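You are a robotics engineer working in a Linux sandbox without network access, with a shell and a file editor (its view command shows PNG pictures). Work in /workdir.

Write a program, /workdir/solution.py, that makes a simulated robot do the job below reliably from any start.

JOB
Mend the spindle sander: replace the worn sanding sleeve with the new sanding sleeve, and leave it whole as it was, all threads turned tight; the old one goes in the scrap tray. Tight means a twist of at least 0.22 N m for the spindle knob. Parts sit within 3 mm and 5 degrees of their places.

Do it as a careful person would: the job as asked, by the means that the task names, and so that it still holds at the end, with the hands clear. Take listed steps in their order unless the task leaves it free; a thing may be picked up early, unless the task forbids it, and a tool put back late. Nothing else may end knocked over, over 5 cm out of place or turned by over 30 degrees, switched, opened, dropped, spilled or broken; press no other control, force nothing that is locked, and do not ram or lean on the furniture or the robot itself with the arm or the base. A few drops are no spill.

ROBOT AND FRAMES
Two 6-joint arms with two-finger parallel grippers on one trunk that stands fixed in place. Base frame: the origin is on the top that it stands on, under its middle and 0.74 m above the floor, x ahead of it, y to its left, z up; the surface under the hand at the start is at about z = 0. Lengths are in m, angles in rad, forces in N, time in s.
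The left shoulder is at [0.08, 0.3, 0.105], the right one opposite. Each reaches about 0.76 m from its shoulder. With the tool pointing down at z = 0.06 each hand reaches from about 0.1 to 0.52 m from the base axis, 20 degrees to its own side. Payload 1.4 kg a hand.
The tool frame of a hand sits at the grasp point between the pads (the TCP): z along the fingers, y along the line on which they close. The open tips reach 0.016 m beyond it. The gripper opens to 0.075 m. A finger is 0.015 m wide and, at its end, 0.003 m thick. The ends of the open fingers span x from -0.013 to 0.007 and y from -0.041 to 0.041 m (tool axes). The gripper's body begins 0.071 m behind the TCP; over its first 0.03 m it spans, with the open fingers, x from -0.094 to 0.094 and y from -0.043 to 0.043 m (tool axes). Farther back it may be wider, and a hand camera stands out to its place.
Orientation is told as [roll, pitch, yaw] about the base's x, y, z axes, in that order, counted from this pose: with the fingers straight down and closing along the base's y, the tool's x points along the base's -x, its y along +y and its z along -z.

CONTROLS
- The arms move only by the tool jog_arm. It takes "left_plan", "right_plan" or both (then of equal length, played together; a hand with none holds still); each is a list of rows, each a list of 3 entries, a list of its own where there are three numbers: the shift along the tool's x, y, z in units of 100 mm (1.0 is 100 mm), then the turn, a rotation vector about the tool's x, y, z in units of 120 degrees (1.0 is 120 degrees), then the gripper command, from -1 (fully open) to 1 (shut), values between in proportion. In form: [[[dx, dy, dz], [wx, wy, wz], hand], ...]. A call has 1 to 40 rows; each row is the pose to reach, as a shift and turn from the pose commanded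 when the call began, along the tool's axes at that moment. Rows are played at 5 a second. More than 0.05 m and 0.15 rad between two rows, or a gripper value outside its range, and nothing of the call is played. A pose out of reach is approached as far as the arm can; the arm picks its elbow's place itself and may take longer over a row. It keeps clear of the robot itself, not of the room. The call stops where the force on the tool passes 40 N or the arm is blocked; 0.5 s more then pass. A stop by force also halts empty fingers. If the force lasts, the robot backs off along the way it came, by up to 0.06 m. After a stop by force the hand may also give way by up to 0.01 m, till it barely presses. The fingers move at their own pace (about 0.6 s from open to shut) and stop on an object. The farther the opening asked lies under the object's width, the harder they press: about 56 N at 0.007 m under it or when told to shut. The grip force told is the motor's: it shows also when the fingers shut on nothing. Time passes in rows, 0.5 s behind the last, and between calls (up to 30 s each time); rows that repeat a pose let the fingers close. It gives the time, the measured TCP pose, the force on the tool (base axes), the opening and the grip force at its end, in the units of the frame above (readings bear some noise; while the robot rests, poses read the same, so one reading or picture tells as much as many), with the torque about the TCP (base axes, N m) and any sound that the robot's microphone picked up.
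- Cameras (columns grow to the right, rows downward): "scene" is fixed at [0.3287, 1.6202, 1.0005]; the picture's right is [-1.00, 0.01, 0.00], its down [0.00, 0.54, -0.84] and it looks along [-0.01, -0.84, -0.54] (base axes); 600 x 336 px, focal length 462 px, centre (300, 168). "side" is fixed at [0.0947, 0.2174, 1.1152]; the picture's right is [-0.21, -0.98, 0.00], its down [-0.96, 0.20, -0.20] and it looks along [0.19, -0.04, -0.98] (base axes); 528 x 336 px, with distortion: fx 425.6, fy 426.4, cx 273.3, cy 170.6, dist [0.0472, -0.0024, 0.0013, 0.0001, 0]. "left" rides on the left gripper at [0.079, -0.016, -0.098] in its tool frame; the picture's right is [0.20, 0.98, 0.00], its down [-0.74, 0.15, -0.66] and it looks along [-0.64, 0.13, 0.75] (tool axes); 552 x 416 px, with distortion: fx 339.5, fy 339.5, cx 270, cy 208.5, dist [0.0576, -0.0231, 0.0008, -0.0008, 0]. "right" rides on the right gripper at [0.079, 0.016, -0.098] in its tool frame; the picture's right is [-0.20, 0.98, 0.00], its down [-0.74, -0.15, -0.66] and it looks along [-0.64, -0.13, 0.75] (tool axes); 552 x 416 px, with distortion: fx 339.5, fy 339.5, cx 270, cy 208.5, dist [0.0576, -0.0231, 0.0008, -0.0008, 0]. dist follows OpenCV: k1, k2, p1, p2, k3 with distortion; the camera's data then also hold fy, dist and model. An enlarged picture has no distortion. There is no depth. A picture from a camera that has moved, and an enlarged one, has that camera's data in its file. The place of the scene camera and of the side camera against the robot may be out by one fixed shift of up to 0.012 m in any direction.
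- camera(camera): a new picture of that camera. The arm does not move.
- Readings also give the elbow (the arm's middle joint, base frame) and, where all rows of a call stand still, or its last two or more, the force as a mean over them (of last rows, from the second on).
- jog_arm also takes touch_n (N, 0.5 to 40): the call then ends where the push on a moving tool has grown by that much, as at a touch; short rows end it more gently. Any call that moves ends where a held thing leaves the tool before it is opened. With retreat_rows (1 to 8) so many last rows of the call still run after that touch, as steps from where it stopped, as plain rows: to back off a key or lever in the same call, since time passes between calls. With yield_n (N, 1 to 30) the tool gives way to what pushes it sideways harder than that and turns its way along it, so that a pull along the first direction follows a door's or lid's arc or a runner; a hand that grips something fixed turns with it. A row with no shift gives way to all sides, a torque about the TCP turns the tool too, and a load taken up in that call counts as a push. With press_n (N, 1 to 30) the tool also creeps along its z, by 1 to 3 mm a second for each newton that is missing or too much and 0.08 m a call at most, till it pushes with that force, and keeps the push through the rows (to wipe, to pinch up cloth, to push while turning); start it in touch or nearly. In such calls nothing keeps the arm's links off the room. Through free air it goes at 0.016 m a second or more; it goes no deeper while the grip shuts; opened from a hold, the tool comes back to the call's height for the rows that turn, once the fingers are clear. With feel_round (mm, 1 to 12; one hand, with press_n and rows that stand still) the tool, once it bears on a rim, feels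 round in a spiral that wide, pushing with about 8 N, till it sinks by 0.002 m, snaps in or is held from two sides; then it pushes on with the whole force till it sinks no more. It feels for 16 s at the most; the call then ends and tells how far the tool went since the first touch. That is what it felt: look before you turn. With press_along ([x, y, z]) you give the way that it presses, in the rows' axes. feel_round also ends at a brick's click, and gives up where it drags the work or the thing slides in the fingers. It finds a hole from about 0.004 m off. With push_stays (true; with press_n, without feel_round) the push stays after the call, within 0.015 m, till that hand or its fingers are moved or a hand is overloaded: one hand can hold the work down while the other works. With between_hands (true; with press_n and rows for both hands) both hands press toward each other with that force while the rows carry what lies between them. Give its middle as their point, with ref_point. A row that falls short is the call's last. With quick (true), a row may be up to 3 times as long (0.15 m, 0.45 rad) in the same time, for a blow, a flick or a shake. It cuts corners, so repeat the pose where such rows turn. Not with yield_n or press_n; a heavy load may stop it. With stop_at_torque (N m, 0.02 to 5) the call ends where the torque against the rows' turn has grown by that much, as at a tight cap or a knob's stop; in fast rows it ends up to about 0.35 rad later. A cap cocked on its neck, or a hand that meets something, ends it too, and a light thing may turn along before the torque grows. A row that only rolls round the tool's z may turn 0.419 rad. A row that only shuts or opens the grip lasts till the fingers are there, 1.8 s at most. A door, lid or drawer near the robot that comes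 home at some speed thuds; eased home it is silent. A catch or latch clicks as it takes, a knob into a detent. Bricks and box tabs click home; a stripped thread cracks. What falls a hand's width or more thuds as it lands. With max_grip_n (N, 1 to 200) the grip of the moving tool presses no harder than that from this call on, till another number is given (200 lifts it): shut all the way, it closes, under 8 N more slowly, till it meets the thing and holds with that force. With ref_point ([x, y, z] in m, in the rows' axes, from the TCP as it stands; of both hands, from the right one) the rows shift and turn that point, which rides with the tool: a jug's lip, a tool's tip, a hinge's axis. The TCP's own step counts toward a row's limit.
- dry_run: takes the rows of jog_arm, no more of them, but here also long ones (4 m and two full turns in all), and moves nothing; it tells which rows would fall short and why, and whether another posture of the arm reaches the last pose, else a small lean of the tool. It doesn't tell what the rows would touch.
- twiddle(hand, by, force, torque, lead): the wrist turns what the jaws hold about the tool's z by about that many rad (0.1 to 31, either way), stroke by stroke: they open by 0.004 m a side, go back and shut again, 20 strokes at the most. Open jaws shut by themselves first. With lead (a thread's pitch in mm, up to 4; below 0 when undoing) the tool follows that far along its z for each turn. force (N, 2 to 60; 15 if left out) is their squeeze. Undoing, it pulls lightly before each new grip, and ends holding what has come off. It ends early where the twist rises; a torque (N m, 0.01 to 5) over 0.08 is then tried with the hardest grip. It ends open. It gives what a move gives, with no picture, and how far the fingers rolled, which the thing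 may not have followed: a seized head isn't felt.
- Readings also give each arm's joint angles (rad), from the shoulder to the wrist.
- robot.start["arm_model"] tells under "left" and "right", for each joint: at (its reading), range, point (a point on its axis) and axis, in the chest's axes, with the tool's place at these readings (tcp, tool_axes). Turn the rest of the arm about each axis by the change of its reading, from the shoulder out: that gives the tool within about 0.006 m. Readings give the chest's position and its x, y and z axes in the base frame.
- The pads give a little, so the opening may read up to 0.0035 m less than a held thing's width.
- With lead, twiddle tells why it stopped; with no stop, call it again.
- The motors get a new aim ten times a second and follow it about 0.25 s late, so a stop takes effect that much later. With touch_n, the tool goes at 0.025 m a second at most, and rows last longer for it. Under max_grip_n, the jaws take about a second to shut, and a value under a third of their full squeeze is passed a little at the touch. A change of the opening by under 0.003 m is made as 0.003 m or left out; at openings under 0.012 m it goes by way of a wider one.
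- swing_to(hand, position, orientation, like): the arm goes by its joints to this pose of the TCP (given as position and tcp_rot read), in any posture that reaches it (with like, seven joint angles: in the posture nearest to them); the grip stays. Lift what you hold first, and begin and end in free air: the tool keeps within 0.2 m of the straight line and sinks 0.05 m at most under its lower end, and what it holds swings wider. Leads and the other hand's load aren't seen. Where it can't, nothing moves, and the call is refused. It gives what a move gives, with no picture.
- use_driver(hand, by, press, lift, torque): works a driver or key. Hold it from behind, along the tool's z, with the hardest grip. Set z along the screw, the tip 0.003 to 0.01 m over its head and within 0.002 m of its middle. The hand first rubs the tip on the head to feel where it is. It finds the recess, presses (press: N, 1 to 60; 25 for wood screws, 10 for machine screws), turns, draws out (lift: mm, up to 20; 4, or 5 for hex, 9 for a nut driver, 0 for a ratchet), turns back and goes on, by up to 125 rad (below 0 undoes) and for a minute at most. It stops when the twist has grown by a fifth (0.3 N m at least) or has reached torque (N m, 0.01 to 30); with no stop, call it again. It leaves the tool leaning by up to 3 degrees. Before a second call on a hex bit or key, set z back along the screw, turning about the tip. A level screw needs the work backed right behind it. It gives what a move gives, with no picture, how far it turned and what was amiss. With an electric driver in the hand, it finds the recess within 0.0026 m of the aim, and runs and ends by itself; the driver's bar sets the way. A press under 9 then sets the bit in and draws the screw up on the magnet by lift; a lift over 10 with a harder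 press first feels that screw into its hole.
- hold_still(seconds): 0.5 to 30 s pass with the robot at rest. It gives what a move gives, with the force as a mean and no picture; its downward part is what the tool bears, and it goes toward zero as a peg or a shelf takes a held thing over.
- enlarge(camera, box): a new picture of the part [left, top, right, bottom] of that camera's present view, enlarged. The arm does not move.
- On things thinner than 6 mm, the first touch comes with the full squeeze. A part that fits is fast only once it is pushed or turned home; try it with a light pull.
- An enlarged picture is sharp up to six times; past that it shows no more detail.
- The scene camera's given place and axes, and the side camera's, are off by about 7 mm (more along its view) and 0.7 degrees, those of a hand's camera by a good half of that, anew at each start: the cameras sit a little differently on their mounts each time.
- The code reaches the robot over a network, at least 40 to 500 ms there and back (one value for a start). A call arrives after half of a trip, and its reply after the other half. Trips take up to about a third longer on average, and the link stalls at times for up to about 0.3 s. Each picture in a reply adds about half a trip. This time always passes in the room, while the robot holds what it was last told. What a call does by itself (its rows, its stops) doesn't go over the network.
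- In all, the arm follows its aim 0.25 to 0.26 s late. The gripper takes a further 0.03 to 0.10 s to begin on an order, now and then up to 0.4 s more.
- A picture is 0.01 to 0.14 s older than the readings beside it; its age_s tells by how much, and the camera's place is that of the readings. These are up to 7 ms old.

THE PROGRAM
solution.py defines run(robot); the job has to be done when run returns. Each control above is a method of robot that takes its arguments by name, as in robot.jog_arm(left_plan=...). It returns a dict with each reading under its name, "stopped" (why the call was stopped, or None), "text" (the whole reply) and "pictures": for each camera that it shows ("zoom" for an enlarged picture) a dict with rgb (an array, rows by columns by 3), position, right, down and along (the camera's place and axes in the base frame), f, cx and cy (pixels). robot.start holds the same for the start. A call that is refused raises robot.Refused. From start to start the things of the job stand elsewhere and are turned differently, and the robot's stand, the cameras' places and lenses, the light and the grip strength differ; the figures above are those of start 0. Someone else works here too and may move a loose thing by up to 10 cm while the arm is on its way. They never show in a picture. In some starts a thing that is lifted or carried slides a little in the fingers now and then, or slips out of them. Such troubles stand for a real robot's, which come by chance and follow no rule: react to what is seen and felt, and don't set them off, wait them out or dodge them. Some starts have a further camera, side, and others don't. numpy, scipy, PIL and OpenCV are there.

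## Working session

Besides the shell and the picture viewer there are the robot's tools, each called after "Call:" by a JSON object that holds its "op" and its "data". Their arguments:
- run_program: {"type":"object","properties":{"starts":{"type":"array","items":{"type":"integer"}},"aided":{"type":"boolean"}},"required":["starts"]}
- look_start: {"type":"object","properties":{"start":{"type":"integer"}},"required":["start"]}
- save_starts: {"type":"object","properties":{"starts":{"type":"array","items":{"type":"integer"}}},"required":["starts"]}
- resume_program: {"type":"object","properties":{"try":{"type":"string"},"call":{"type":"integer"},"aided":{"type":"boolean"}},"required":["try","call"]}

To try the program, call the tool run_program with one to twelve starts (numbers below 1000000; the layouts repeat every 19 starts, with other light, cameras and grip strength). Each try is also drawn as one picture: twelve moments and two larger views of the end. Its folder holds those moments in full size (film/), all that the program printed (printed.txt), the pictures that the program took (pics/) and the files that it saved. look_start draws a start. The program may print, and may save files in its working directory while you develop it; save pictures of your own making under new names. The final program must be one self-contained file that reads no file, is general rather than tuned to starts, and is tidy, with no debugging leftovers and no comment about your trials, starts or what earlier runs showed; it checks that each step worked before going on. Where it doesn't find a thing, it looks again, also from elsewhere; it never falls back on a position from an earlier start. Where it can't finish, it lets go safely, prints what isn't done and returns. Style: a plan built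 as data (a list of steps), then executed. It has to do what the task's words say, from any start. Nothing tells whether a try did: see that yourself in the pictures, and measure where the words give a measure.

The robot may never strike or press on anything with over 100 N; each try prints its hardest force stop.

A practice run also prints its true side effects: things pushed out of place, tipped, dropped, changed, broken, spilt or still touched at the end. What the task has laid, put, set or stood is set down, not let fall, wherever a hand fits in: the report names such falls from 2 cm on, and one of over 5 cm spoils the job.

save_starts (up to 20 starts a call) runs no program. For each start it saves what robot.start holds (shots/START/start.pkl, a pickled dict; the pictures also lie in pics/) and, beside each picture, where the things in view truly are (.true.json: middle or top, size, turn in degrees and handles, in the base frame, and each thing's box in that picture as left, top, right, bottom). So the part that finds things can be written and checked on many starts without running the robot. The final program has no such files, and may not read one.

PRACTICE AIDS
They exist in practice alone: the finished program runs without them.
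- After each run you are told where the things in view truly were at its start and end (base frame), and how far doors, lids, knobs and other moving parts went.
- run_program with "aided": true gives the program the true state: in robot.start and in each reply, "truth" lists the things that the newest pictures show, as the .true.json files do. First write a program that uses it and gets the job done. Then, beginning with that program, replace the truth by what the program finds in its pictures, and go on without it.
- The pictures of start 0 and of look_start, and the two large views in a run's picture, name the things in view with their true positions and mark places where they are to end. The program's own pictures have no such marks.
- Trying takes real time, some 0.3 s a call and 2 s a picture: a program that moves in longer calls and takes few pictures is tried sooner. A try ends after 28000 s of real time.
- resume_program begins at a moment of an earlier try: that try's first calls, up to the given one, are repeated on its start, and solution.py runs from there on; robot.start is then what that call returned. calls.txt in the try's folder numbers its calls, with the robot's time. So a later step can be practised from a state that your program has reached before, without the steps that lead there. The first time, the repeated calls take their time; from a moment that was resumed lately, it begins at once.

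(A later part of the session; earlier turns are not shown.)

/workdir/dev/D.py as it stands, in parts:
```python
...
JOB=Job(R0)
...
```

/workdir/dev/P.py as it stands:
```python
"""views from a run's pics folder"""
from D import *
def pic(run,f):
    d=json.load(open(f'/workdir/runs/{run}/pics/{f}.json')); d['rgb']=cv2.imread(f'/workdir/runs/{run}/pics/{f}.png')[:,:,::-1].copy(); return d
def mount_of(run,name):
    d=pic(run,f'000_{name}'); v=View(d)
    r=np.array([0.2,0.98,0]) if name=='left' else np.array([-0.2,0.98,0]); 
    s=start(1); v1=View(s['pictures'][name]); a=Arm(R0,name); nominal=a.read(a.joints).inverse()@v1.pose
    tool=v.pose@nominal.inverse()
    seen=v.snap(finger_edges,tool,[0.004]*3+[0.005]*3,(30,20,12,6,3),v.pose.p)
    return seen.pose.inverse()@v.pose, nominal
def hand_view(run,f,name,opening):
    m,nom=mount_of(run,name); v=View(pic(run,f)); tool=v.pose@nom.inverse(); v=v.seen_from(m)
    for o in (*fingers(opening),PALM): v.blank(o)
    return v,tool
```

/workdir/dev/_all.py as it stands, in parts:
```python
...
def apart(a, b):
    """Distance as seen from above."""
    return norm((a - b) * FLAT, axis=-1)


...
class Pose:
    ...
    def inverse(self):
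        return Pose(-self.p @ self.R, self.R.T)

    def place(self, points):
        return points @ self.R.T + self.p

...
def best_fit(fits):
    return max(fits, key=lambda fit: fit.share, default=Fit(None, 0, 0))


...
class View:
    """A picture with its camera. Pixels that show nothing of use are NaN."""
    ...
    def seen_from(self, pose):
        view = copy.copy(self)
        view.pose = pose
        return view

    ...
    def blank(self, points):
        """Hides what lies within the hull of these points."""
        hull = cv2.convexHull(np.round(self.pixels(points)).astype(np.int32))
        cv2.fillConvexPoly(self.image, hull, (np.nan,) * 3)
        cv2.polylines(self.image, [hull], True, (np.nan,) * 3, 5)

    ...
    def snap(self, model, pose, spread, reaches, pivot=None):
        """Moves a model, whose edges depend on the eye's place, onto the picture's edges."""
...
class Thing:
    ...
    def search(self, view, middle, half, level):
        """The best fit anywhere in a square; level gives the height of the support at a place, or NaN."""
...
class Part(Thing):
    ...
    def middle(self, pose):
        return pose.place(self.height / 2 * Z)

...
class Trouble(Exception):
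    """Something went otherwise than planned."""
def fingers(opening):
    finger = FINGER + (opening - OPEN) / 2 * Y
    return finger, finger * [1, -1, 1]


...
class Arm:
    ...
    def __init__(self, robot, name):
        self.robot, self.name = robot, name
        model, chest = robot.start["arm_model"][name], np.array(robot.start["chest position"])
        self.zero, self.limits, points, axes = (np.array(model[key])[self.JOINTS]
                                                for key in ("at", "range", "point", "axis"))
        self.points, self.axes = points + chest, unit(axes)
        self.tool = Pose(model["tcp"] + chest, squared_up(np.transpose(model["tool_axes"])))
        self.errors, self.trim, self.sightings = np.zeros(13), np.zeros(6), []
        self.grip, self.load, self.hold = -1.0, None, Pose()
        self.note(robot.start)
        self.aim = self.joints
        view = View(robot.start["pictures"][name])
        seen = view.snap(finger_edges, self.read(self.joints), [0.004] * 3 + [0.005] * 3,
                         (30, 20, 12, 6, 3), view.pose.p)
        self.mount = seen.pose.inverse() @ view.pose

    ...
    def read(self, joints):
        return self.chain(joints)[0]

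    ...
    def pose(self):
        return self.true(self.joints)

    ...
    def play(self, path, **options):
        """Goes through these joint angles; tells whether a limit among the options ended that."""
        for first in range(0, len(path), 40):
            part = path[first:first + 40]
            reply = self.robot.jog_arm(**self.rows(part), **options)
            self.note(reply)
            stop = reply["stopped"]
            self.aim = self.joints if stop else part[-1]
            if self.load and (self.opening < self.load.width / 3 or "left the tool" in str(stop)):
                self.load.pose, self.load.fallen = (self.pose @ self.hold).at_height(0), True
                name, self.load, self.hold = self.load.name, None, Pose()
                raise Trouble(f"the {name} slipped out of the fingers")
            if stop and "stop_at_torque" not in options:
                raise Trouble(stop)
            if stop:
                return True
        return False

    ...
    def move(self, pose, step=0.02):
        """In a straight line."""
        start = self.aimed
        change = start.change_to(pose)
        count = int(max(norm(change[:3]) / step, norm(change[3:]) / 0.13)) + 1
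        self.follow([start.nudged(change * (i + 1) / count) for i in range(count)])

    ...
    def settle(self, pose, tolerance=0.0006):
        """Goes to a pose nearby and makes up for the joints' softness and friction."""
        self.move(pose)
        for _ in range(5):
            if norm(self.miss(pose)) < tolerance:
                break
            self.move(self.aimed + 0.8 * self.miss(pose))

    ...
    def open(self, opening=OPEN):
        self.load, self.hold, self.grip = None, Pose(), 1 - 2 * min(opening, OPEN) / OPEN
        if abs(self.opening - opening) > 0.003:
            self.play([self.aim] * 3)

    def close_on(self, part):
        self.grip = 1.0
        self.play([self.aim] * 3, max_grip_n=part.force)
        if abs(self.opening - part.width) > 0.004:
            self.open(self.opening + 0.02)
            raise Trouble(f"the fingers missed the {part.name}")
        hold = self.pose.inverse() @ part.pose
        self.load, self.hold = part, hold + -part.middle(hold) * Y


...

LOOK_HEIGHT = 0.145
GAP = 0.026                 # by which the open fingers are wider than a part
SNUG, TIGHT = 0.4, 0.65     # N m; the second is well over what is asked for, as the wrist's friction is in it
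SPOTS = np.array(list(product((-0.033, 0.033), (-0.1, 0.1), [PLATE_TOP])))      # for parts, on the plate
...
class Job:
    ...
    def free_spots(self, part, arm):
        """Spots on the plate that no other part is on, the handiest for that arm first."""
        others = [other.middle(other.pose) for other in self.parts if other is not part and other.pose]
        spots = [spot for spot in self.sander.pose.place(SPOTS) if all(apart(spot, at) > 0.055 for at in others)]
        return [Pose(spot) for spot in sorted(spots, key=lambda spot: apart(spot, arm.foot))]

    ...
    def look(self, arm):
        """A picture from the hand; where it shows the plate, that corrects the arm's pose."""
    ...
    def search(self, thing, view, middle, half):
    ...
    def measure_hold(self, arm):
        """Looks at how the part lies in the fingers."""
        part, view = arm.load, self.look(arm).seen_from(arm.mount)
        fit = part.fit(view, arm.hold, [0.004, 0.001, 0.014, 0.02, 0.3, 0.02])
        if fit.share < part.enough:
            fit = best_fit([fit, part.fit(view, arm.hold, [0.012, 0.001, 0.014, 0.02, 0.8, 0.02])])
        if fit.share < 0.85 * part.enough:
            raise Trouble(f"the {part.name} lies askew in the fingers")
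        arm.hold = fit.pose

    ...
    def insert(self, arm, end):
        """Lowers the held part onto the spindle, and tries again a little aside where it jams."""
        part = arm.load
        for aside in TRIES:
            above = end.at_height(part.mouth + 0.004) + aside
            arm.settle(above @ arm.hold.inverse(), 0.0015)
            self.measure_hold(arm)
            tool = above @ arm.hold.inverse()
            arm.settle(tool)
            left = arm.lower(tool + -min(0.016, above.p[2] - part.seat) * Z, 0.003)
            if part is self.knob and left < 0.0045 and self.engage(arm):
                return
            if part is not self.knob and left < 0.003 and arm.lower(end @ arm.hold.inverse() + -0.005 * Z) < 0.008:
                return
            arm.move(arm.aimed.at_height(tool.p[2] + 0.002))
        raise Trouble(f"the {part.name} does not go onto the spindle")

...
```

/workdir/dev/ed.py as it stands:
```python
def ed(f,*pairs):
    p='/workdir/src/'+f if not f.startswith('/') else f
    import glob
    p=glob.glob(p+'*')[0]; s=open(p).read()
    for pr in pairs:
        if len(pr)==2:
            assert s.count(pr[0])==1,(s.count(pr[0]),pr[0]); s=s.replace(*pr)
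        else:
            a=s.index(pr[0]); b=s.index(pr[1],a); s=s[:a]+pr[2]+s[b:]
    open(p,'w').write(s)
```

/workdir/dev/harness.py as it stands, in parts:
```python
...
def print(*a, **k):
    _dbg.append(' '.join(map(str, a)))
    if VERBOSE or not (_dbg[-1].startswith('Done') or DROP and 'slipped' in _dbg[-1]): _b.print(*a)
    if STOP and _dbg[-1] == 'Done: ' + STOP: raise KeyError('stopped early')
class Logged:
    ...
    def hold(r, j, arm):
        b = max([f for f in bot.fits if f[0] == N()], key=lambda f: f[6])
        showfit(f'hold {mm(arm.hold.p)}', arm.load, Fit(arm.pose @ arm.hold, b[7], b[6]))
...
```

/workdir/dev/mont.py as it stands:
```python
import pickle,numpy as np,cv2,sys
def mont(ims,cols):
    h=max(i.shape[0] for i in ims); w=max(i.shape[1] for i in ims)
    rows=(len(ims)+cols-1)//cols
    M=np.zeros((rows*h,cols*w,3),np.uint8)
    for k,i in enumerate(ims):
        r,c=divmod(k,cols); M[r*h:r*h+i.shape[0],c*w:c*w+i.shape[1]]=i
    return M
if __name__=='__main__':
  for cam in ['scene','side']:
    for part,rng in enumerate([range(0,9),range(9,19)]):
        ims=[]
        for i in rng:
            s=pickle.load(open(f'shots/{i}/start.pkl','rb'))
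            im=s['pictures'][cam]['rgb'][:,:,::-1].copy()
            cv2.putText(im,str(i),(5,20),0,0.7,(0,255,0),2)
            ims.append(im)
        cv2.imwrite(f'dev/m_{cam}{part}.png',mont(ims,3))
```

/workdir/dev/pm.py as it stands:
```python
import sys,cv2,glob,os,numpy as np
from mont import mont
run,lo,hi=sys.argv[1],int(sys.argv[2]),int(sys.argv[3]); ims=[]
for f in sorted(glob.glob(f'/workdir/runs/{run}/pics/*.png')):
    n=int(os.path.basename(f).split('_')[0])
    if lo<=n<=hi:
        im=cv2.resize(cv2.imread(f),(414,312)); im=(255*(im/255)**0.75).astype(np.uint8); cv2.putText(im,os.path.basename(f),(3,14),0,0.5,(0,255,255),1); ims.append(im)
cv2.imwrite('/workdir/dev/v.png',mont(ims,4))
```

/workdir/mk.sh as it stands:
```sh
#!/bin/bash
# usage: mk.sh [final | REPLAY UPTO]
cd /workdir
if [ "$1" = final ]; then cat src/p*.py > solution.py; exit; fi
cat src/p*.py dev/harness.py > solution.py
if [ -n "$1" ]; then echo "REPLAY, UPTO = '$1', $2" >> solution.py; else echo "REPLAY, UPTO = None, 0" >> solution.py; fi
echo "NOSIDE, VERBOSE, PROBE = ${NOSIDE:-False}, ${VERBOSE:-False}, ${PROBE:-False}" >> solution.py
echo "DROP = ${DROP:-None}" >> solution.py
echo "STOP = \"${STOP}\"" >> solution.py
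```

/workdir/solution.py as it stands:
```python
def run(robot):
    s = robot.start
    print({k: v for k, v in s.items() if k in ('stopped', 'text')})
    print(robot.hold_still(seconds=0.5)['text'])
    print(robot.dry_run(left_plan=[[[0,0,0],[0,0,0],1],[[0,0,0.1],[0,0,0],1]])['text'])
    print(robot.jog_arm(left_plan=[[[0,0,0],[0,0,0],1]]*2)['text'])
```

View /workdir/dev/v1.png

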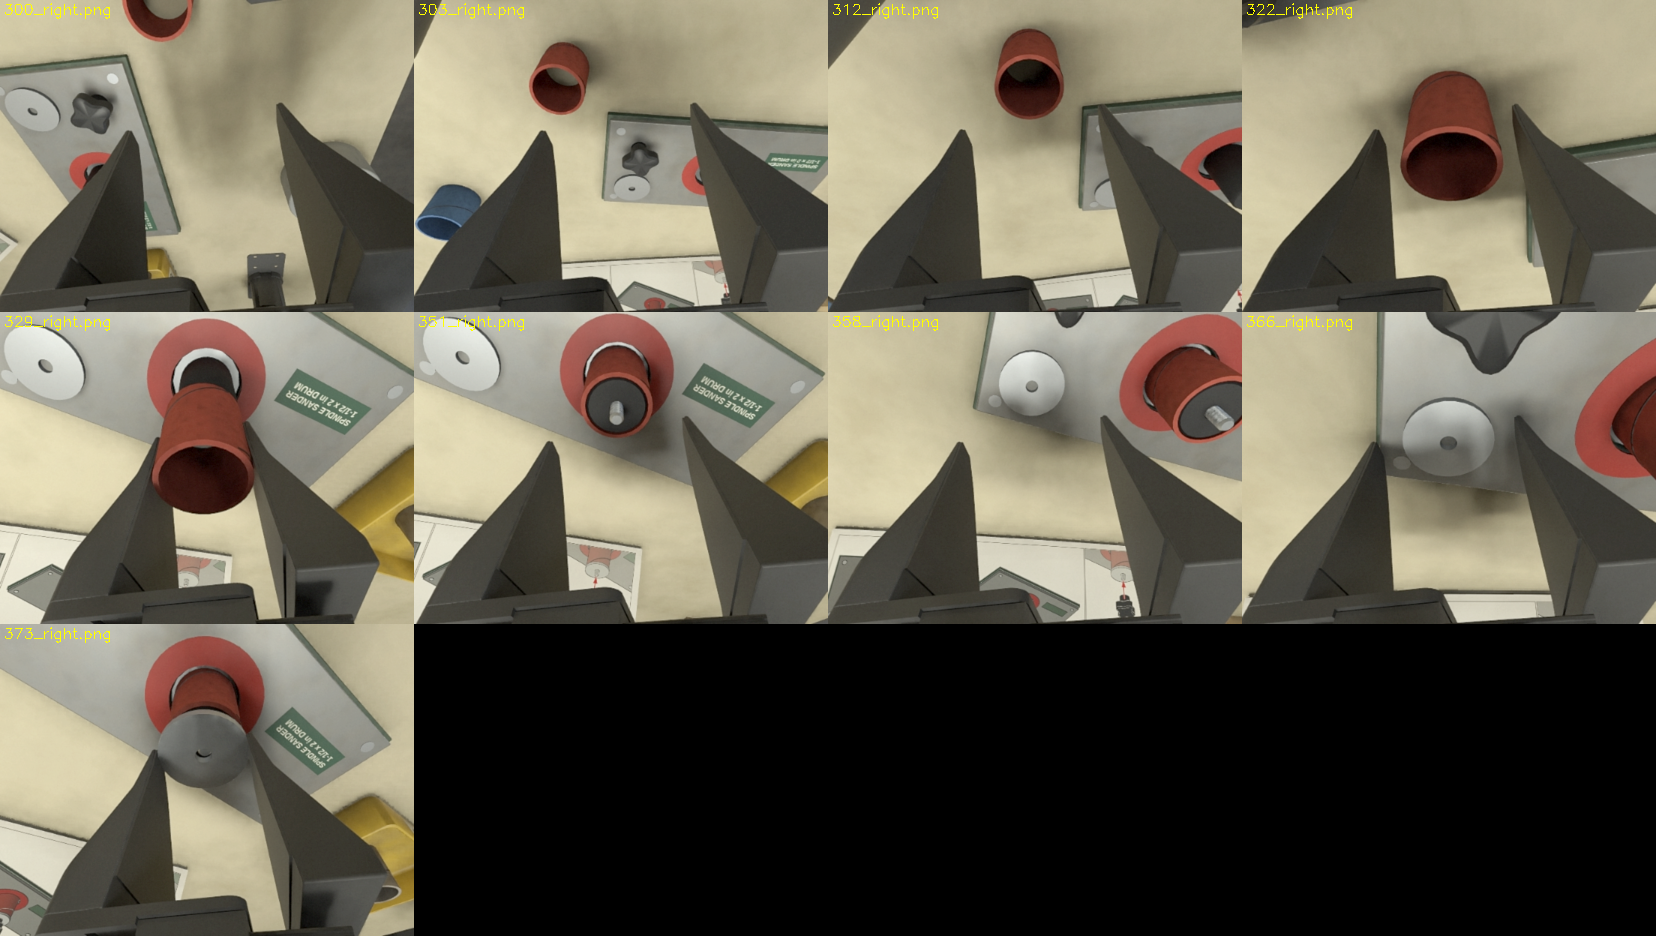

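View /workdir/dev/v.png

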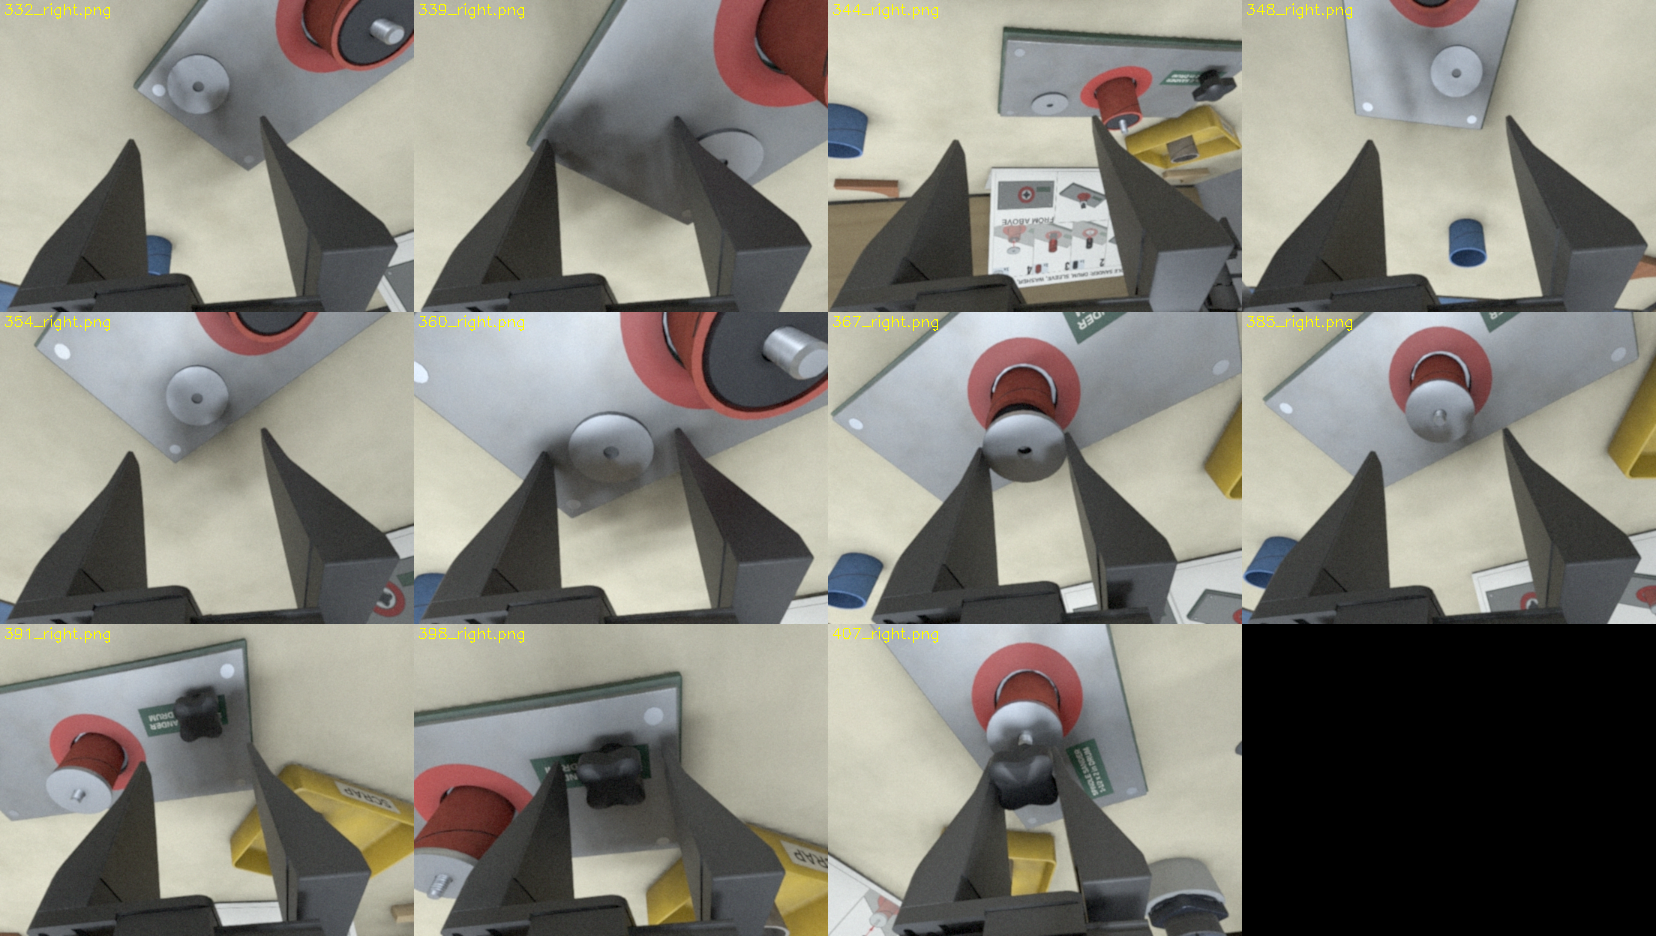

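```bash
cd /workdir; awk '{d=$2-p; p=$2; if (($1>=232&&$1<=275)) printf "%s:%s%.1f ", $1, substr($4,1,1), d}' runs/036_start1006/calls.txt; echo; grep -A16 "Done: put the worn" runs/037_start1006/debug.txt | cut -c1-200; cd dev; python3 pm.py 036_start1006 285 290
```

```text
232:j1.3 233:j0.8 234:j1.0 235:j1.0 236:j1.0 237:j0.8 238:j1.4 239:j1.8 240:c0.0 241:c0.3 242:j1.2 243:j2.0 244:d0.1 245:d0.1 246:d0.1 247:d0.2 248:j2.8 249:j1.2 250:j0.8 251:c0.1 252:j1.6 253:j1.0 254:j1.2 255:j1.2 256:j1.2 257:j1.4 258:j1.8 259:j1.4 260:d0.1 261:j2.5 262:c0.0 263:d5.5 264:j3.1 265:c0.1 266:d0.4 267:d0.1 268:d0.1 269:d0.1 270:d0.1 271:j1.4 272:j1.3 273:j0.9 274:c0.0 275:j1.1 
Done: put the worn sleeve in the scrap tray
   [244] plan new sleeve right grip [ 0.  0. 34.] tilt 0 from [ 132.3 -174.3   -0.2] roll -0.25 to [271.4 -47.7   8. ] roll -0.09
   [248] sight right n 127 [-2.8 -1.1 -1.2] [-0.47 -0.1   0.2 ]
   [256] lower left 0.6 lag [0.3 0.4 0.7] miss [-0.2 -0.5 -0.6]
   [259] closed right on new sleeve 0.0426
   [264] settled [-0.  -0.2  0.6]
   [265] sight right n 156 [ 0.2  1.4 -0.1] [ 0.05 -0.06  0.02]
   [265] hold [-0.8 -0.2 34.5] new sleeve share 0.72 n 63 at [272.1 -45.9  62.1] tilt 0.2 err [-0.3 -0.3 -0.6] yaw 122.0 truetilt 0 z [0.063, 0.114]
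   [271] settled [-0.2 -0.5 -1.4]
   [278] lower left -0.2 lag [-0.7  1.1  0.6] miss [ 0.2 -0.4  0.2]
   [284] lower left 4.2 lag [-0.7  3.8  5.7] miss [-0.4 -1.1 -4.2]
   [288] sight right n 185 [ 1.3  0.  -0.2] [ 0.1   0.11 -0.21]
   [288] spindle new sleeve share 0.94 n 130 at [271.6 -47.8   7.9] tilt 0.1 err [ 0.1 -0.2  0.2] yaw 122.0 truetilt 0 z [0.008, 0.059]
Done: put the new sleeve on the drum
   [290] plan washer right grip [ 0.  0. 13.] tilt 0 from [ 305.7 -149.3   13.7] roll -0.05 to [271.4 -47.7  59. ] roll -0.09
   [295] sight right n 94 [0.1 0.3 1.9] [0.26 0.03 0.13]
   [301] lower left 2.5 lag [0.2 0.5 6.5] miss [-0.5  0.  -2.5]
```

View /workdir/dev/v.png

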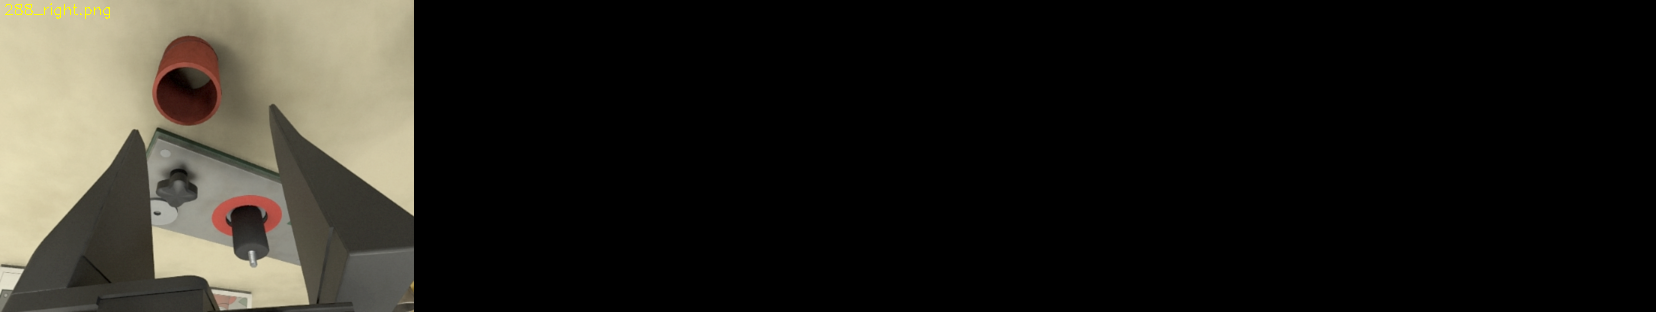

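```bash
cd /workdir/dev; export OPENBLAS_NUM_THREADS=1; cat > t_x.py <<'E'
from P import *
for f in ('053','288','303','312'):
    m,nom=mount_of('036_start1006','right'); v=View(pic('036_start1006',f+'_right')); tool=v.pose@nom.inverse(); v=v.seen_from(tool@m)
    for o in (*fingers(0.072),PALM): v.blank(tool.place(o))
    s=v.snap(plate_edges,Pose([0.27,-0.035,0]),[0.02]*3+[0.04]*3,(30,20,13,9,6,4,3),tool.p)
    v=v.seen_from(Pose([0.27,-0.035,0])@s.pose.inverse()@v.pose)
    r=JOB.new.search(v,np.array([0.13,-0.16,0]),0.1,lambda p:0); print(f,s.count,r.share,r.pose.p)
E
python3 t_x.py
```

```text
053 241 0.993935067313058 [ 0.1296 -0.1602 -0.0001]
288 119 0.972264644077846 [ 0.1341 -0.1705  0.0003]
303 147 0.9724477132161459 [ 0.1556 -0.2176 -0.0014]
312 72 0.9974257654423336 [ 0.155  -0.2176  0.0001]
```

```bash
cd /workdir/dev; rm -rf src_v3; cp -r ../src src_v3; cat > e_g.py <<'E'
from ed import ed
ed('p4',
('''        self.grip, self.load, self.hold = -1.0, None, Pose()
''','''        self.grip, self.load = -1.0, None
        self.hold = self.first_hold = Pose()        # the load's pose in the tool frame, now and as it was taken
'''),
('''            stop = reply["stopped"]
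            self.aim = self.joints if stop else part[-1]
''','''            stop, short = reply["stopped"], "out of reach" in reply["text"]
            self.aim = self.joints if stop or short else part[-1]
'''),
('''            if stop and "stop_at_torque" not in options:
                raise Trouble(stop)
''','''            if short or stop and "stop_at_torque" not in options:
                raise Trouble(stop or f"the {self.name} arm falls short")
'''),
('''        self.load, self.hold = part, hold + -part.middle(hold) * Y
''','''        self.load = part
        self.hold = self.first_hold = hold + -part.middle(hold) * Y
'''))
ed('p5',
('''LOOK_HEIGHT = 0.145
''','''LOOK_HEIGHT = 0.145
HANDY = 0.28                # at this distance from its foot an arm can lean its hand most freely
'''),
('key=lambda spot: apart(spot, arm.foot))]','key=lambda spot: abs(apart(spot, arm.foot) - HANDY))]'),
('''        fit = part.fit(view, arm.hold, [0.004, 0.001, 0.014, 0.02, 0.3, 0.02])
        if fit.share < part.enough:
            fit = best_fit([fit, part.fit(view, arm.hold, [0.012, 0.001, 0.014, 0.02, 0.8, 0.02])])
''','''        fit = part.fit(view, arm.first_hold, [0.004, 0.001, 0.014, 0.02, 0.3, 0.02])
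        if fit.share < part.enough:
            swung = part.fit(view, arm.first_hold, [0.012, 0.001, 0.014, 0.02, 0.8, 0.02])
            fit = swung if swung.share > fit.share + 0.2 else fit
'''),
('''            arm.settle(above @ arm.hold.inverse(), 0.0015)
            self.measure_hold(arm)
            tool = above @ arm.hold.inverse()
            arm.settle(tool)
''','''            arm.move(above @ arm.hold.inverse() + 0.045 * Z)
            self.measure_hold(arm)      # up here no mirror image of it merges with its outline
            tool = above @ arm.hold.inverse()
            arm.settle(tool, 0.0015)
            self.look(arm)
            arm.settle(tool)
'''))
E
python3 e_g.py; cd ..; ./mk.sh; python3 -c "import ast;ast.parse(open('solution.py').read())"
```

```text
(no output)
```

Call:
{"op": "run_program", "data": {"starts": [200,201,202,203,204,205,206,209,213,215,216,221], "aided": true}}

```text
start 200: the program ran to its end; ended at 879 s after 491 calls; force stops 0; side effects: none; picture: runs/039_start200/film.png
truly, at the start (base frame, m): new sanding sleeve middle [0.385, -0.227, 0.025], turned -79.0 degrees; spindle washer middle [0.27, -0.035, 0.061], turned -90.0 degrees; spindle knob middle [0.27, -0.035, 0.077], turned -90.0 degrees; worn sanding sleeve middle [0.27, -0.035, 0.033], turned -90.0 degrees; scrap tray top [0.457, 0.194, 0.004], turned -52.0 degrees; wide sanding sleeve middle [0.36, -0.375, 0.025], turned -90.0 degrees; scrap tray middle [0.457, 0.194, 0.02], turned -52.0 degrees; maple shelf bracket middle [0.698, 0.383, 0.01], turned -82.0 degrees; cherry shelf bracket middle [0.694, -0.465, 0.01], turned -104.0 degrees; spindle sander leaflet middle [0.691, -0.019, 0.133], turned -93.0 degrees
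truly, at the end (base frame, m): sanding drum middle [0.269, -0.035, 0.033], turned -90.0 degrees; new sanding sleeve middle [0.269, -0.035, 0.033], turned -51.0 degrees; spindle washer middle [0.269, -0.035, 0.06], turned -89.0 degrees; spindle knob middle [0.27, -0.035, 0.076], turned 170.0 degrees; worn sanding sleeve middle [0.453, 0.193, 0.029], turned -67.0 degrees; scrap tray top [0.457, 0.194, 0.004], turned -52.0 degrees; wide sanding sleeve middle [0.36, -0.375, 0.025], turned -90.0 degrees; scrap tray middle [0.457, 0.194, 0.02], turned -52.0 degrees
The knob bears 0.72 N m.
calls 492 pictures 73 cpu 36

start 201: the program ran to its end; ended at 866 s after 532 calls; force stops 0; side effects: none; picture: runs/039_start201/film.png
truly, at the start (base frame, m): new sanding sleeve middle [0.178, -0.059, 0.025], turned 95.0 degrees; spindle washer middle [0.27, 0.165, 0.061], turned -90.0 degrees; spindle knob middle [0.27, 0.165, 0.077], turned -90.0 degrees; worn sanding sleeve middle [0.27, 0.165, 0.033], turned -90.0 degrees; scrap tray top [0.421, 0.449, 0.004], turned -82.0 degrees; wide sanding sleeve middle [0.36, -0.175, 0.025], turned -90.0 degrees; scrap tray middle [0.421, 0.449, 0.02], turned -82.0 degrees; spindle sander leaflet middle [0.638, 0.266, 0.133], turned -91.0 degrees; cherry shelf bracket middle [0.694, -0.265, 0.01], turned -104.0 degrees; maple shelf bracket middle [0.698, 0.583, 0.01], turned -82.0 degrees
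truly, at the end (base frame, m): new sanding sleeve middle [0.271, 0.166, 0.033], turned 150.0 degrees; spindle washer middle [0.271, 0.165, 0.06], turned -92.0 degrees; spindle knob middle [0.27, 0.165, 0.076], turned 150.0 degrees; worn sanding sleeve middle [0.418, 0.449, 0.029], turned -37.0 degrees; scrap tray top [0.421, 0.449, 0.004], turned -82.0 degrees; scrap tray middle [0.421, 0.449, 0.02], turned -82.0 degrees; wide sanding sleeve middle [0.36, -0.175, 0.025], turned -90.0 degrees; pull backplate middle [0.309, -0.75, 0.026], turned -90.0 degrees; spindle sander leaflet middle [0.638, 0.266, 0.133], turned -91.0 degrees; hardware board middle [0.335, -0.75, 0.014], turned -90.0 degrees; drawer pull middle [0.425, -0.75, 0.031], turned -90.0 degrees
lay the washer aside: the washer slipped out of the fingers
tighten the knob: the knob slipped out of the fingers
tighten the knob: stopped in row 4 (left hand): the held thing left the tool; the commanded pose is now the measured one
The knob bears 0.70 N m.
calls 533 pictures 77 cpu 57

start 202: the program ran to its end; ended at 823 s after 498 calls; force stops 0; side effects: none; picture: runs/039_start202/film.png
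truly, at the start (base frame, m): new sanding sleeve middle [0.43, -0.135, 0.025], turned -46.0 degrees; spindle washer middle [0.286, -0.187, 0.061], turned -45.0 degrees; spindle knob middle [0.286, -0.187, 0.077], turned -45.0 degrees; worn sanding sleeve middle [0.286, -0.187, 0.033], turned -45.0 degrees; scrap tray top [0.245, 0.064, 0.004], turned -77.0 degrees; maple shelf bracket middle [0.294, 0.41, 0.01], turned -37.0 degrees; wide sanding sleeve middle [0.59, -0.364, 0.025], turned -45.0 degrees; scrap tray middle [0.245, 0.064, 0.02], turned -77.0 degrees; spindle sander leaflet middle [0.548, 0.155, 0.133], turned -50.0 degrees
truly, at the end (base frame, m): new sanding sleeve middle [0.287, -0.189, 0.033], turned -13.0 degrees; spindle washer middle [0.286, -0.188, 0.06], turned -58.0 degrees; spindle knob middle [0.286, -0.187, 0.076], turned -40.0 degrees; worn sanding sleeve middle [0.245, 0.062, 0.029], turned -37.0 degrees; scrap tray top [0.245, 0.064, 0.004], turned -77.0 degrees; maple shelf bracket middle [0.294, 0.41, 0.01], turned -37.0 degrees; scrap tray middle [0.245, 0.064, 0.02], turned -77.0 degrees; spindle sander leaflet middle [0.548, 0.155, 0.133], turned -50.0 degrees; wide sanding sleeve middle [0.59, -0.364, 0.025], turned -45.0 degrees
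The knob bears 0.66 N m.
calls 499 pictures 74 cpu 35

start 203: the program ran to its end; ended at 760 s after 491 calls; force stops 0; side effects: none; picture: runs/039_start203/film.png
truly, at the start (base frame, m): new sanding sleeve middle [0.437, -0.152, 0.025], turned -47.0 degrees; spindle washer middle [0.27, -0.035, 0.061], turned -90.0 degrees; spindle knob middle [0.27, -0.035, 0.077], turned -90.0 degrees; worn sanding sleeve middle [0.27, -0.035, 0.033], turned -90.0 degrees; scrap tray top [0.262, 0.253, 0.004], turned -120.0 degrees; wide sanding sleeve middle [0.36, -0.375, 0.025], turned -90.0 degrees; scrap tray middle [0.262, 0.253, 0.02], turned -120.0 degrees; maple shelf bracket middle [0.698, 0.383, 0.01], turned -82.0 degrees; cherry shelf bracket middle [0.694, -0.465, 0.01], turned -104.0 degrees; spindle sander leaflet middle [0.677, 0.072, 0.133], turned -89.0 degrees
truly, at the end (base frame, m): new sanding sleeve middle [0.27, -0.035, 0.033], turned -55.0 degrees; spindle washer middle [0.269, -0.035, 0.06], turned -92.0 degrees; spindle knob middle [0.27, -0.035, 0.076], turned -176.0 degrees; worn sanding sleeve middle [0.259, 0.254, 0.029], turned -31.0 degrees; scrap tray top [0.262, 0.253, 0.004], turned -120.0 degrees; wide sanding sleeve middle [0.36, -0.375, 0.025], turned -90.0 degrees; scrap tray middle [0.262, 0.253, 0.02], turned -120.0 degrees
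The knob bears 0.70 N m.
calls 492 pictures 73 cpu 34

start 204: the program ran to its end; ended at 838 s after 492 calls; force stops 0; side effects: none; picture: runs/039_start204/film.png
truly, at the start (base frame, m): new sanding sleeve middle [0.461, -0.058, 0.025], turned 95.0 degrees; spindle washer middle [0.27, -0.035, 0.061], turned -90.0 degrees; spindle knob middle [0.27, -0.035, 0.077], turned -90.0 degrees; worn sanding sleeve middle [0.27, -0.035, 0.033], turned -90.0 degrees; scrap tray top [0.398, 0.252, 0.004], turned -52.0 degrees; scrap tray middle [0.398, 0.252, 0.02], turned -52.0 degrees; wide sanding sleeve middle [0.36, -0.375, 0.025], turned -90.0 degrees; maple shelf bracket middle [0.698, 0.383, 0.01], turned -82.0 degrees; cherry shelf bracket middle [0.694, -0.465, 0.01], turned -104.0 degrees; spindle sander leaflet middle [0.661, -0.002, 0.133], turned -78.0 degrees
truly, at the end (base frame, m): new sanding sleeve middle [0.27, -0.034, 0.033], turned -6.0 degrees; spindle washer middle [0.27, -0.035, 0.06], turned -96.0 degrees; spindle knob middle [0.27, -0.035, 0.076], turned 151.0 degrees; worn sanding sleeve middle [0.396, 0.252, 0.029], turned -32.0 degrees; scrap tray top [0.398, 0.252, 0.004], turned -52.0 degrees; wide sanding sleeve middle [0.36, -0.375, 0.025], turned -90.0 degrees; scrap tray middle [0.398, 0.252, 0.02], turned -52.0 degrees
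The knob bears 0.70 N m.
calls 493 pictures 73 cpu 36

start 205: the program ran to its end; ended at 887 s after 502 calls; force stops 0; side effects: none; picture: runs/039_start205/film.png
truly, at the start (base frame, m): new sanding sleeve middle [0.19, -0.228, 0.025], turned 14.0 degrees; spindle washer middle [0.27, -0.035, 0.061], turned -90.0 degrees; spindle knob middle [0.27, -0.035, 0.077], turned -90.0 degrees; worn sanding sleeve middle [0.27, -0.035, 0.033], turned -90.0 degrees; scrap tray top [0.441, 0.251, 0.004], turned -114.0 degrees; scrap tray middle [0.441, 0.251, 0.02], turned -114.0 degrees; wide sanding sleeve middle [0.36, -0.375, 0.025], turned -90.0 degrees; spindle sander leaflet middle [0.596, -0.134, 0.133], turned -72.0 degrees; maple shelf bracket middle [0.698, 0.383, 0.01], turned -82.0 degrees; cherry shelf bracket middle [0.694, -0.465, 0.01], turned -104.0 degrees
truly, at the end (base frame, m): new sanding sleeve middle [0.27, -0.035, 0.033], turned 54.0 degrees; spindle washer middle [0.27, -0.035, 0.06], turned -108.0 degrees; spindle knob middle [0.27, -0.035, 0.076], turned 142.0 degrees; worn sanding sleeve middle [0.439, 0.252, 0.029], turned -38.0 degrees; scrap tray top [0.441, 0.251, 0.004], turned -114.0 degrees; wide sanding sleeve middle [0.36, -0.375, 0.025], turned -90.0 degrees; scrap tray middle [0.441, 0.251, 0.02], turned -114.0 degrees; spindle sander leaflet middle [0.596, -0.134, 0.133], turned -72.0 degrees
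The knob bears 0.73 N m.
calls 503 pictures 73 cpu 36

start 206: the program ran to its end; ended at 833 s after 516 calls; force stops 0; side effects: none; picture: runs/039_start206/film.png
truly, at the start (base frame, m): new sanding sleeve middle [0.429, -0.136, 0.025], turned -107.0 degrees; spindle washer middle [0.27, -0.035, 0.061], turned -90.0 degrees; spindle knob middle [0.27, -0.035, 0.077], turned -90.0 degrees; worn sanding sleeve middle [0.27, -0.035, 0.033], turned -90.0 degrees; scrap tray top [0.294, 0.287, 0.004], turned -56.0 degrees; wide sanding sleeve middle [0.36, -0.375, 0.025], turned -90.0 degrees; scrap tray middle [0.294, 0.287, 0.02], turned -56.0 degrees; maple shelf bracket middle [0.698, 0.383, 0.01], turned -82.0 degrees; cherry shelf bracket middle [0.694, -0.465, 0.01], turned -104.0 degrees; spindle sander leaflet middle [0.646, 0.012, 0.133], turned -85.0 degrees
truly, at the end (base frame, m): new sanding sleeve middle [0.27, -0.036, 0.033], turned -71.0 degrees; spindle washer middle [0.269, -0.035, 0.06], turned -86.0 degrees; spindle knob middle [0.27, -0.035, 0.076], turned -176.0 degrees; worn sanding sleeve middle [0.293, 0.288, 0.029], turned -20.0 degrees; scrap tray top [0.294, 0.287, 0.004], turned -56.0 degrees; scrap tray middle [0.294, 0.287, 0.02], turned -56.0 degrees; wide sanding sleeve middle [0.36, -0.375, 0.025], turned -90.0 degrees
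put the new sleeve on the drum: the new sleeve is not where it should be
The knob bears 0.71 N m.
calls 517 pictures 76 cpu 42

start 209: the program ran to its end; ended at 883 s after 513 calls; force stops 0; side effects: none; picture: runs/039_start209/film.png
truly, at the start (base frame, m): new sanding sleeve middle [0.196, -0.067, 0.025], turned 96.0 degrees; spindle washer middle [0.27, 0.165, 0.061], turned -90.0 degrees; spindle knob middle [0.27, 0.165, 0.077], turned -90.0 degrees; worn sanding sleeve middle [0.27, 0.165, 0.033], turned -90.0 degrees; scrap tray top [0.371, 0.467, 0.004], turned -59.0 degrees; wide sanding sleeve middle [0.36, -0.175, 0.025], turned -90.0 degrees; scrap tray middle [0.371, 0.467, 0.02], turned -59.0 degrees; spindle sander leaflet middle [0.668, 0.226, 0.133], turned -99.0 degrees; cherry shelf bracket middle [0.694, -0.265, 0.01], turned -104.0 degrees; maple shelf bracket middle [0.698, 0.583, 0.01], turned -82.0 degrees
truly, at the end (base frame, m): new sanding sleeve middle [0.27, 0.166, 0.033], turned 139.0 degrees; spindle washer middle [0.27, 0.165, 0.06], turned -116.0 degrees; spindle knob middle [0.27, 0.165, 0.076], turned 149.0 degrees; worn sanding sleeve middle [0.368, 0.466, 0.029], turned -20.0 degrees; scrap tray top [0.371, 0.467, 0.004], turned -59.0 degrees; scrap tray middle [0.371, 0.467, 0.02], turned -59.0 degrees; wide sanding sleeve middle [0.36, -0.175, 0.025], turned -90.0 degrees; pull backplate middle [0.309, -0.75, 0.026], turned -90.0 degrees; hardware board middle [0.335, -0.75, 0.014], turned -90.0 degrees
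put the knob back: the knob is not where it should be
The knob bears 0.68 N m.
calls 514 pictures 77 cpu 48

start 213: the program ran to its end; ended at 767 s after 486 calls; force stops 0; side effects: none; picture: runs/039_start213/film.png
truly, at the start (base frame, m): new sanding sleeve middle [0.295, -0.033, 0.025], turned -154.0 degrees; spindle washer middle [0.27, 0.165, 0.061], turned -90.0 degrees; spindle knob middle [0.27, 0.165, 0.077], turned -90.0 degrees; worn sanding sleeve middle [0.27, 0.165, 0.033], turned -90.0 degrees; scrap tray top [0.195, 0.511, 0.004], turned -81.0 degrees; wide sanding sleeve middle [0.36, -0.175, 0.025], turned -90.0 degrees; spindle sander leaflet middle [0.617, 0.12, 0.133], turned -69.0 degrees; cherry shelf bracket middle [0.694, -0.265, 0.01], turned -104.0 degrees; scrap tray middle [0.195, 0.511, 0.02], turned -81.0 degrees; maple shelf bracket middle [0.698, 0.583, 0.01], turned -82.0 degrees
truly, at the end (base frame, m): new sanding sleeve middle [0.27, 0.166, 0.033], turned -168.0 degrees; spindle washer middle [0.271, 0.166, 0.06], turned -100.0 degrees; spindle knob middle [0.27, 0.165, 0.076], turned 165.0 degrees; worn sanding sleeve middle [0.192, 0.509, 0.029], turned -1.0 degrees; scrap tray top [0.195, 0.511, 0.004], turned -81.0 degrees; scrap tray middle [0.195, 0.511, 0.02], turned -81.0 degrees; wide sanding sleeve middle [0.36, -0.175, 0.025], turned -90.0 degrees; pull backplate middle [0.309, -0.75, 0.026], turned -90.0 degrees; hardware board middle [0.335, -0.75, 0.014], turned -90.0 degrees
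The knob bears 0.66 N m.
calls 487 pictures 73 cpu 36

start 215: the program ran to its end; ended at 911 s after 499 calls; force stops 0; side effects: none; picture: runs/039_start215/film.png
truly, at the start (base frame, m): new sanding sleeve middle [0.283, -0.355, 0.025], turned -75.0 degrees; spindle washer middle [0.27, -0.135, 0.061], turned -90.0 degrees; spindle knob middle [0.27, -0.135, 0.077], turned -90.0 degrees; worn sanding sleeve middle [0.27, -0.135, 0.033], turned -90.0 degrees; scrap tray top [0.214, 0.207, 0.004], turned -77.0 degrees; wide sanding sleeve middle [0.36, -0.475, 0.025], turned -90.0 degrees; scrap tray middle [0.214, 0.207, 0.02], turned -77.0 degrees; spindle sander leaflet middle [0.687, -0.256, 0.133], turned -89.0 degrees; maple shelf bracket middle [0.698, 0.283, 0.01], turned -82.0 degrees; cherry shelf bracket middle [0.694, -0.565, 0.01], turned -104.0 degrees
truly, at the end (base frame, m): sanding drum middle [0.27, -0.135, 0.033], turned -90.0 degrees; new sanding sleeve middle [0.271, -0.135, 0.033], turned -25.0 degrees; spindle washer middle [0.27, -0.135, 0.06], turned -92.0 degrees; spindle knob middle [0.27, -0.135, 0.076], turned -26.0 degrees; worn sanding sleeve middle [0.215, 0.208, 0.029], turned -172.0 degrees; scrap tray top [0.214, 0.207, 0.004], turned -77.0 degrees; wide sanding sleeve middle [0.36, -0.475, 0.025], turned -90.0 degrees; scrap tray middle [0.214, 0.207, 0.02], turned -77.0 degrees
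The knob bears 0.71 N m.
calls 500 pictures 74 cpu 36

start 216: the program ran to its end; ended at 908 s after 504 calls; force stops 0; side effects: none; picture: runs/039_start216/film.png
truly, at the start (base frame, m): new sanding sleeve middle [0.25, -0.136, 0.025], turned -152.0 degrees; spindle washer middle [0.27, 0.165, 0.061], turned -90.0 degrees; spindle knob middle [0.27, 0.165, 0.077], turned -90.0 degrees; worn sanding sleeve middle [0.27, 0.165, 0.033], turned -90.0 degrees; scrap tray top [0.39, 0.397, 0.004], turned -115.0 degrees; scrap tray middle [0.39, 0.397, 0.02], turned -115.0 degrees; wide sanding sleeve middle [0.36, -0.175, 0.025], turned -90.0 degrees; spindle sander leaflet middle [0.664, 0.174, 0.133], turned -97.0 degrees; cherry shelf bracket middle [0.694, -0.265, 0.01], turned -104.0 degrees; maple shelf bracket middle [0.698, 0.583, 0.01], turned -82.0 degrees
truly, at the end (base frame, m): new sanding sleeve middle [0.271, 0.165, 0.033], turned -134.0 degrees; spindle washer middle [0.269, 0.165, 0.06], turned -84.0 degrees; spindle knob middle [0.27, 0.165, 0.076], turned 160.0 degrees; worn sanding sleeve middle [0.386, 0.395, 0.029], turned -38.0 degrees; scrap tray top [0.39, 0.397, 0.004], turned -115.0 degrees; scrap tray middle [0.39, 0.397, 0.02], turned -115.0 degrees; wide sanding sleeve middle [0.36, -0.175, 0.025], turned -90.0 degrees; pull backplate middle [0.309, -0.75, 0.026], turned -90.0 degrees; hardware board middle [0.335, -0.75, 0.014], turned -90.0 degrees
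The knob bears 0.71 N m.
calls 505 pictures 73 cpu 35

start 221: the program ran to its end; ended at 905 s after 476 calls; force stops 0; side effects: none; picture: runs/039_start221/film.png
truly, at the start (base frame, m): new sanding sleeve middle [0.43, -0.135, 0.025], turned -46.0 degrees; spindle washer middle [0.286, -0.187, 0.061], turned -45.0 degrees; spindle knob middle [0.286, -0.187, 0.077], turned -45.0 degrees; worn sanding sleeve middle [0.286, -0.187, 0.033], turned -45.0 degrees; scrap tray top [0.245, 0.064, 0.004], turned -77.0 degrees; maple shelf bracket middle [0.294, 0.41, 0.01], turned -37.0 degrees; wide sanding sleeve middle [0.59, -0.364, 0.025], turned -45.0 degrees; scrap tray middle [0.245, 0.064, 0.02], turned -77.0 degrees; spindle sander leaflet middle [0.548, 0.155, 0.133], turned -50.0 degrees
truly, at the end (base frame, m): new sanding sleeve middle [0.286, -0.188, 0.033], turned 10.0 degrees; spindle washer middle [0.287, -0.187, 0.06], turned -49.0 degrees; spindle knob middle [0.286, -0.187, 0.076], turned -31.0 degrees; worn sanding sleeve middle [0.248, 0.052, 0.029], turned -15.0 degrees; scrap tray top [0.245, 0.064, 0.004], turned -77.0 degrees; maple shelf bracket middle [0.294, 0.41, 0.01], turned -37.0 degrees; scrap tray middle [0.245, 0.064, 0.02], turned -77.0 degrees; spindle sander leaflet middle [0.548, 0.155, 0.133], turned -50.0 degrees; wide sanding sleeve middle [0.59, -0.364, 0.025], turned -45.0 degrees
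lay the washer aside: the washer slipped out of the fingers
The knob bears 0.69 N m.
calls 477 pictures 74 cpu 59
```

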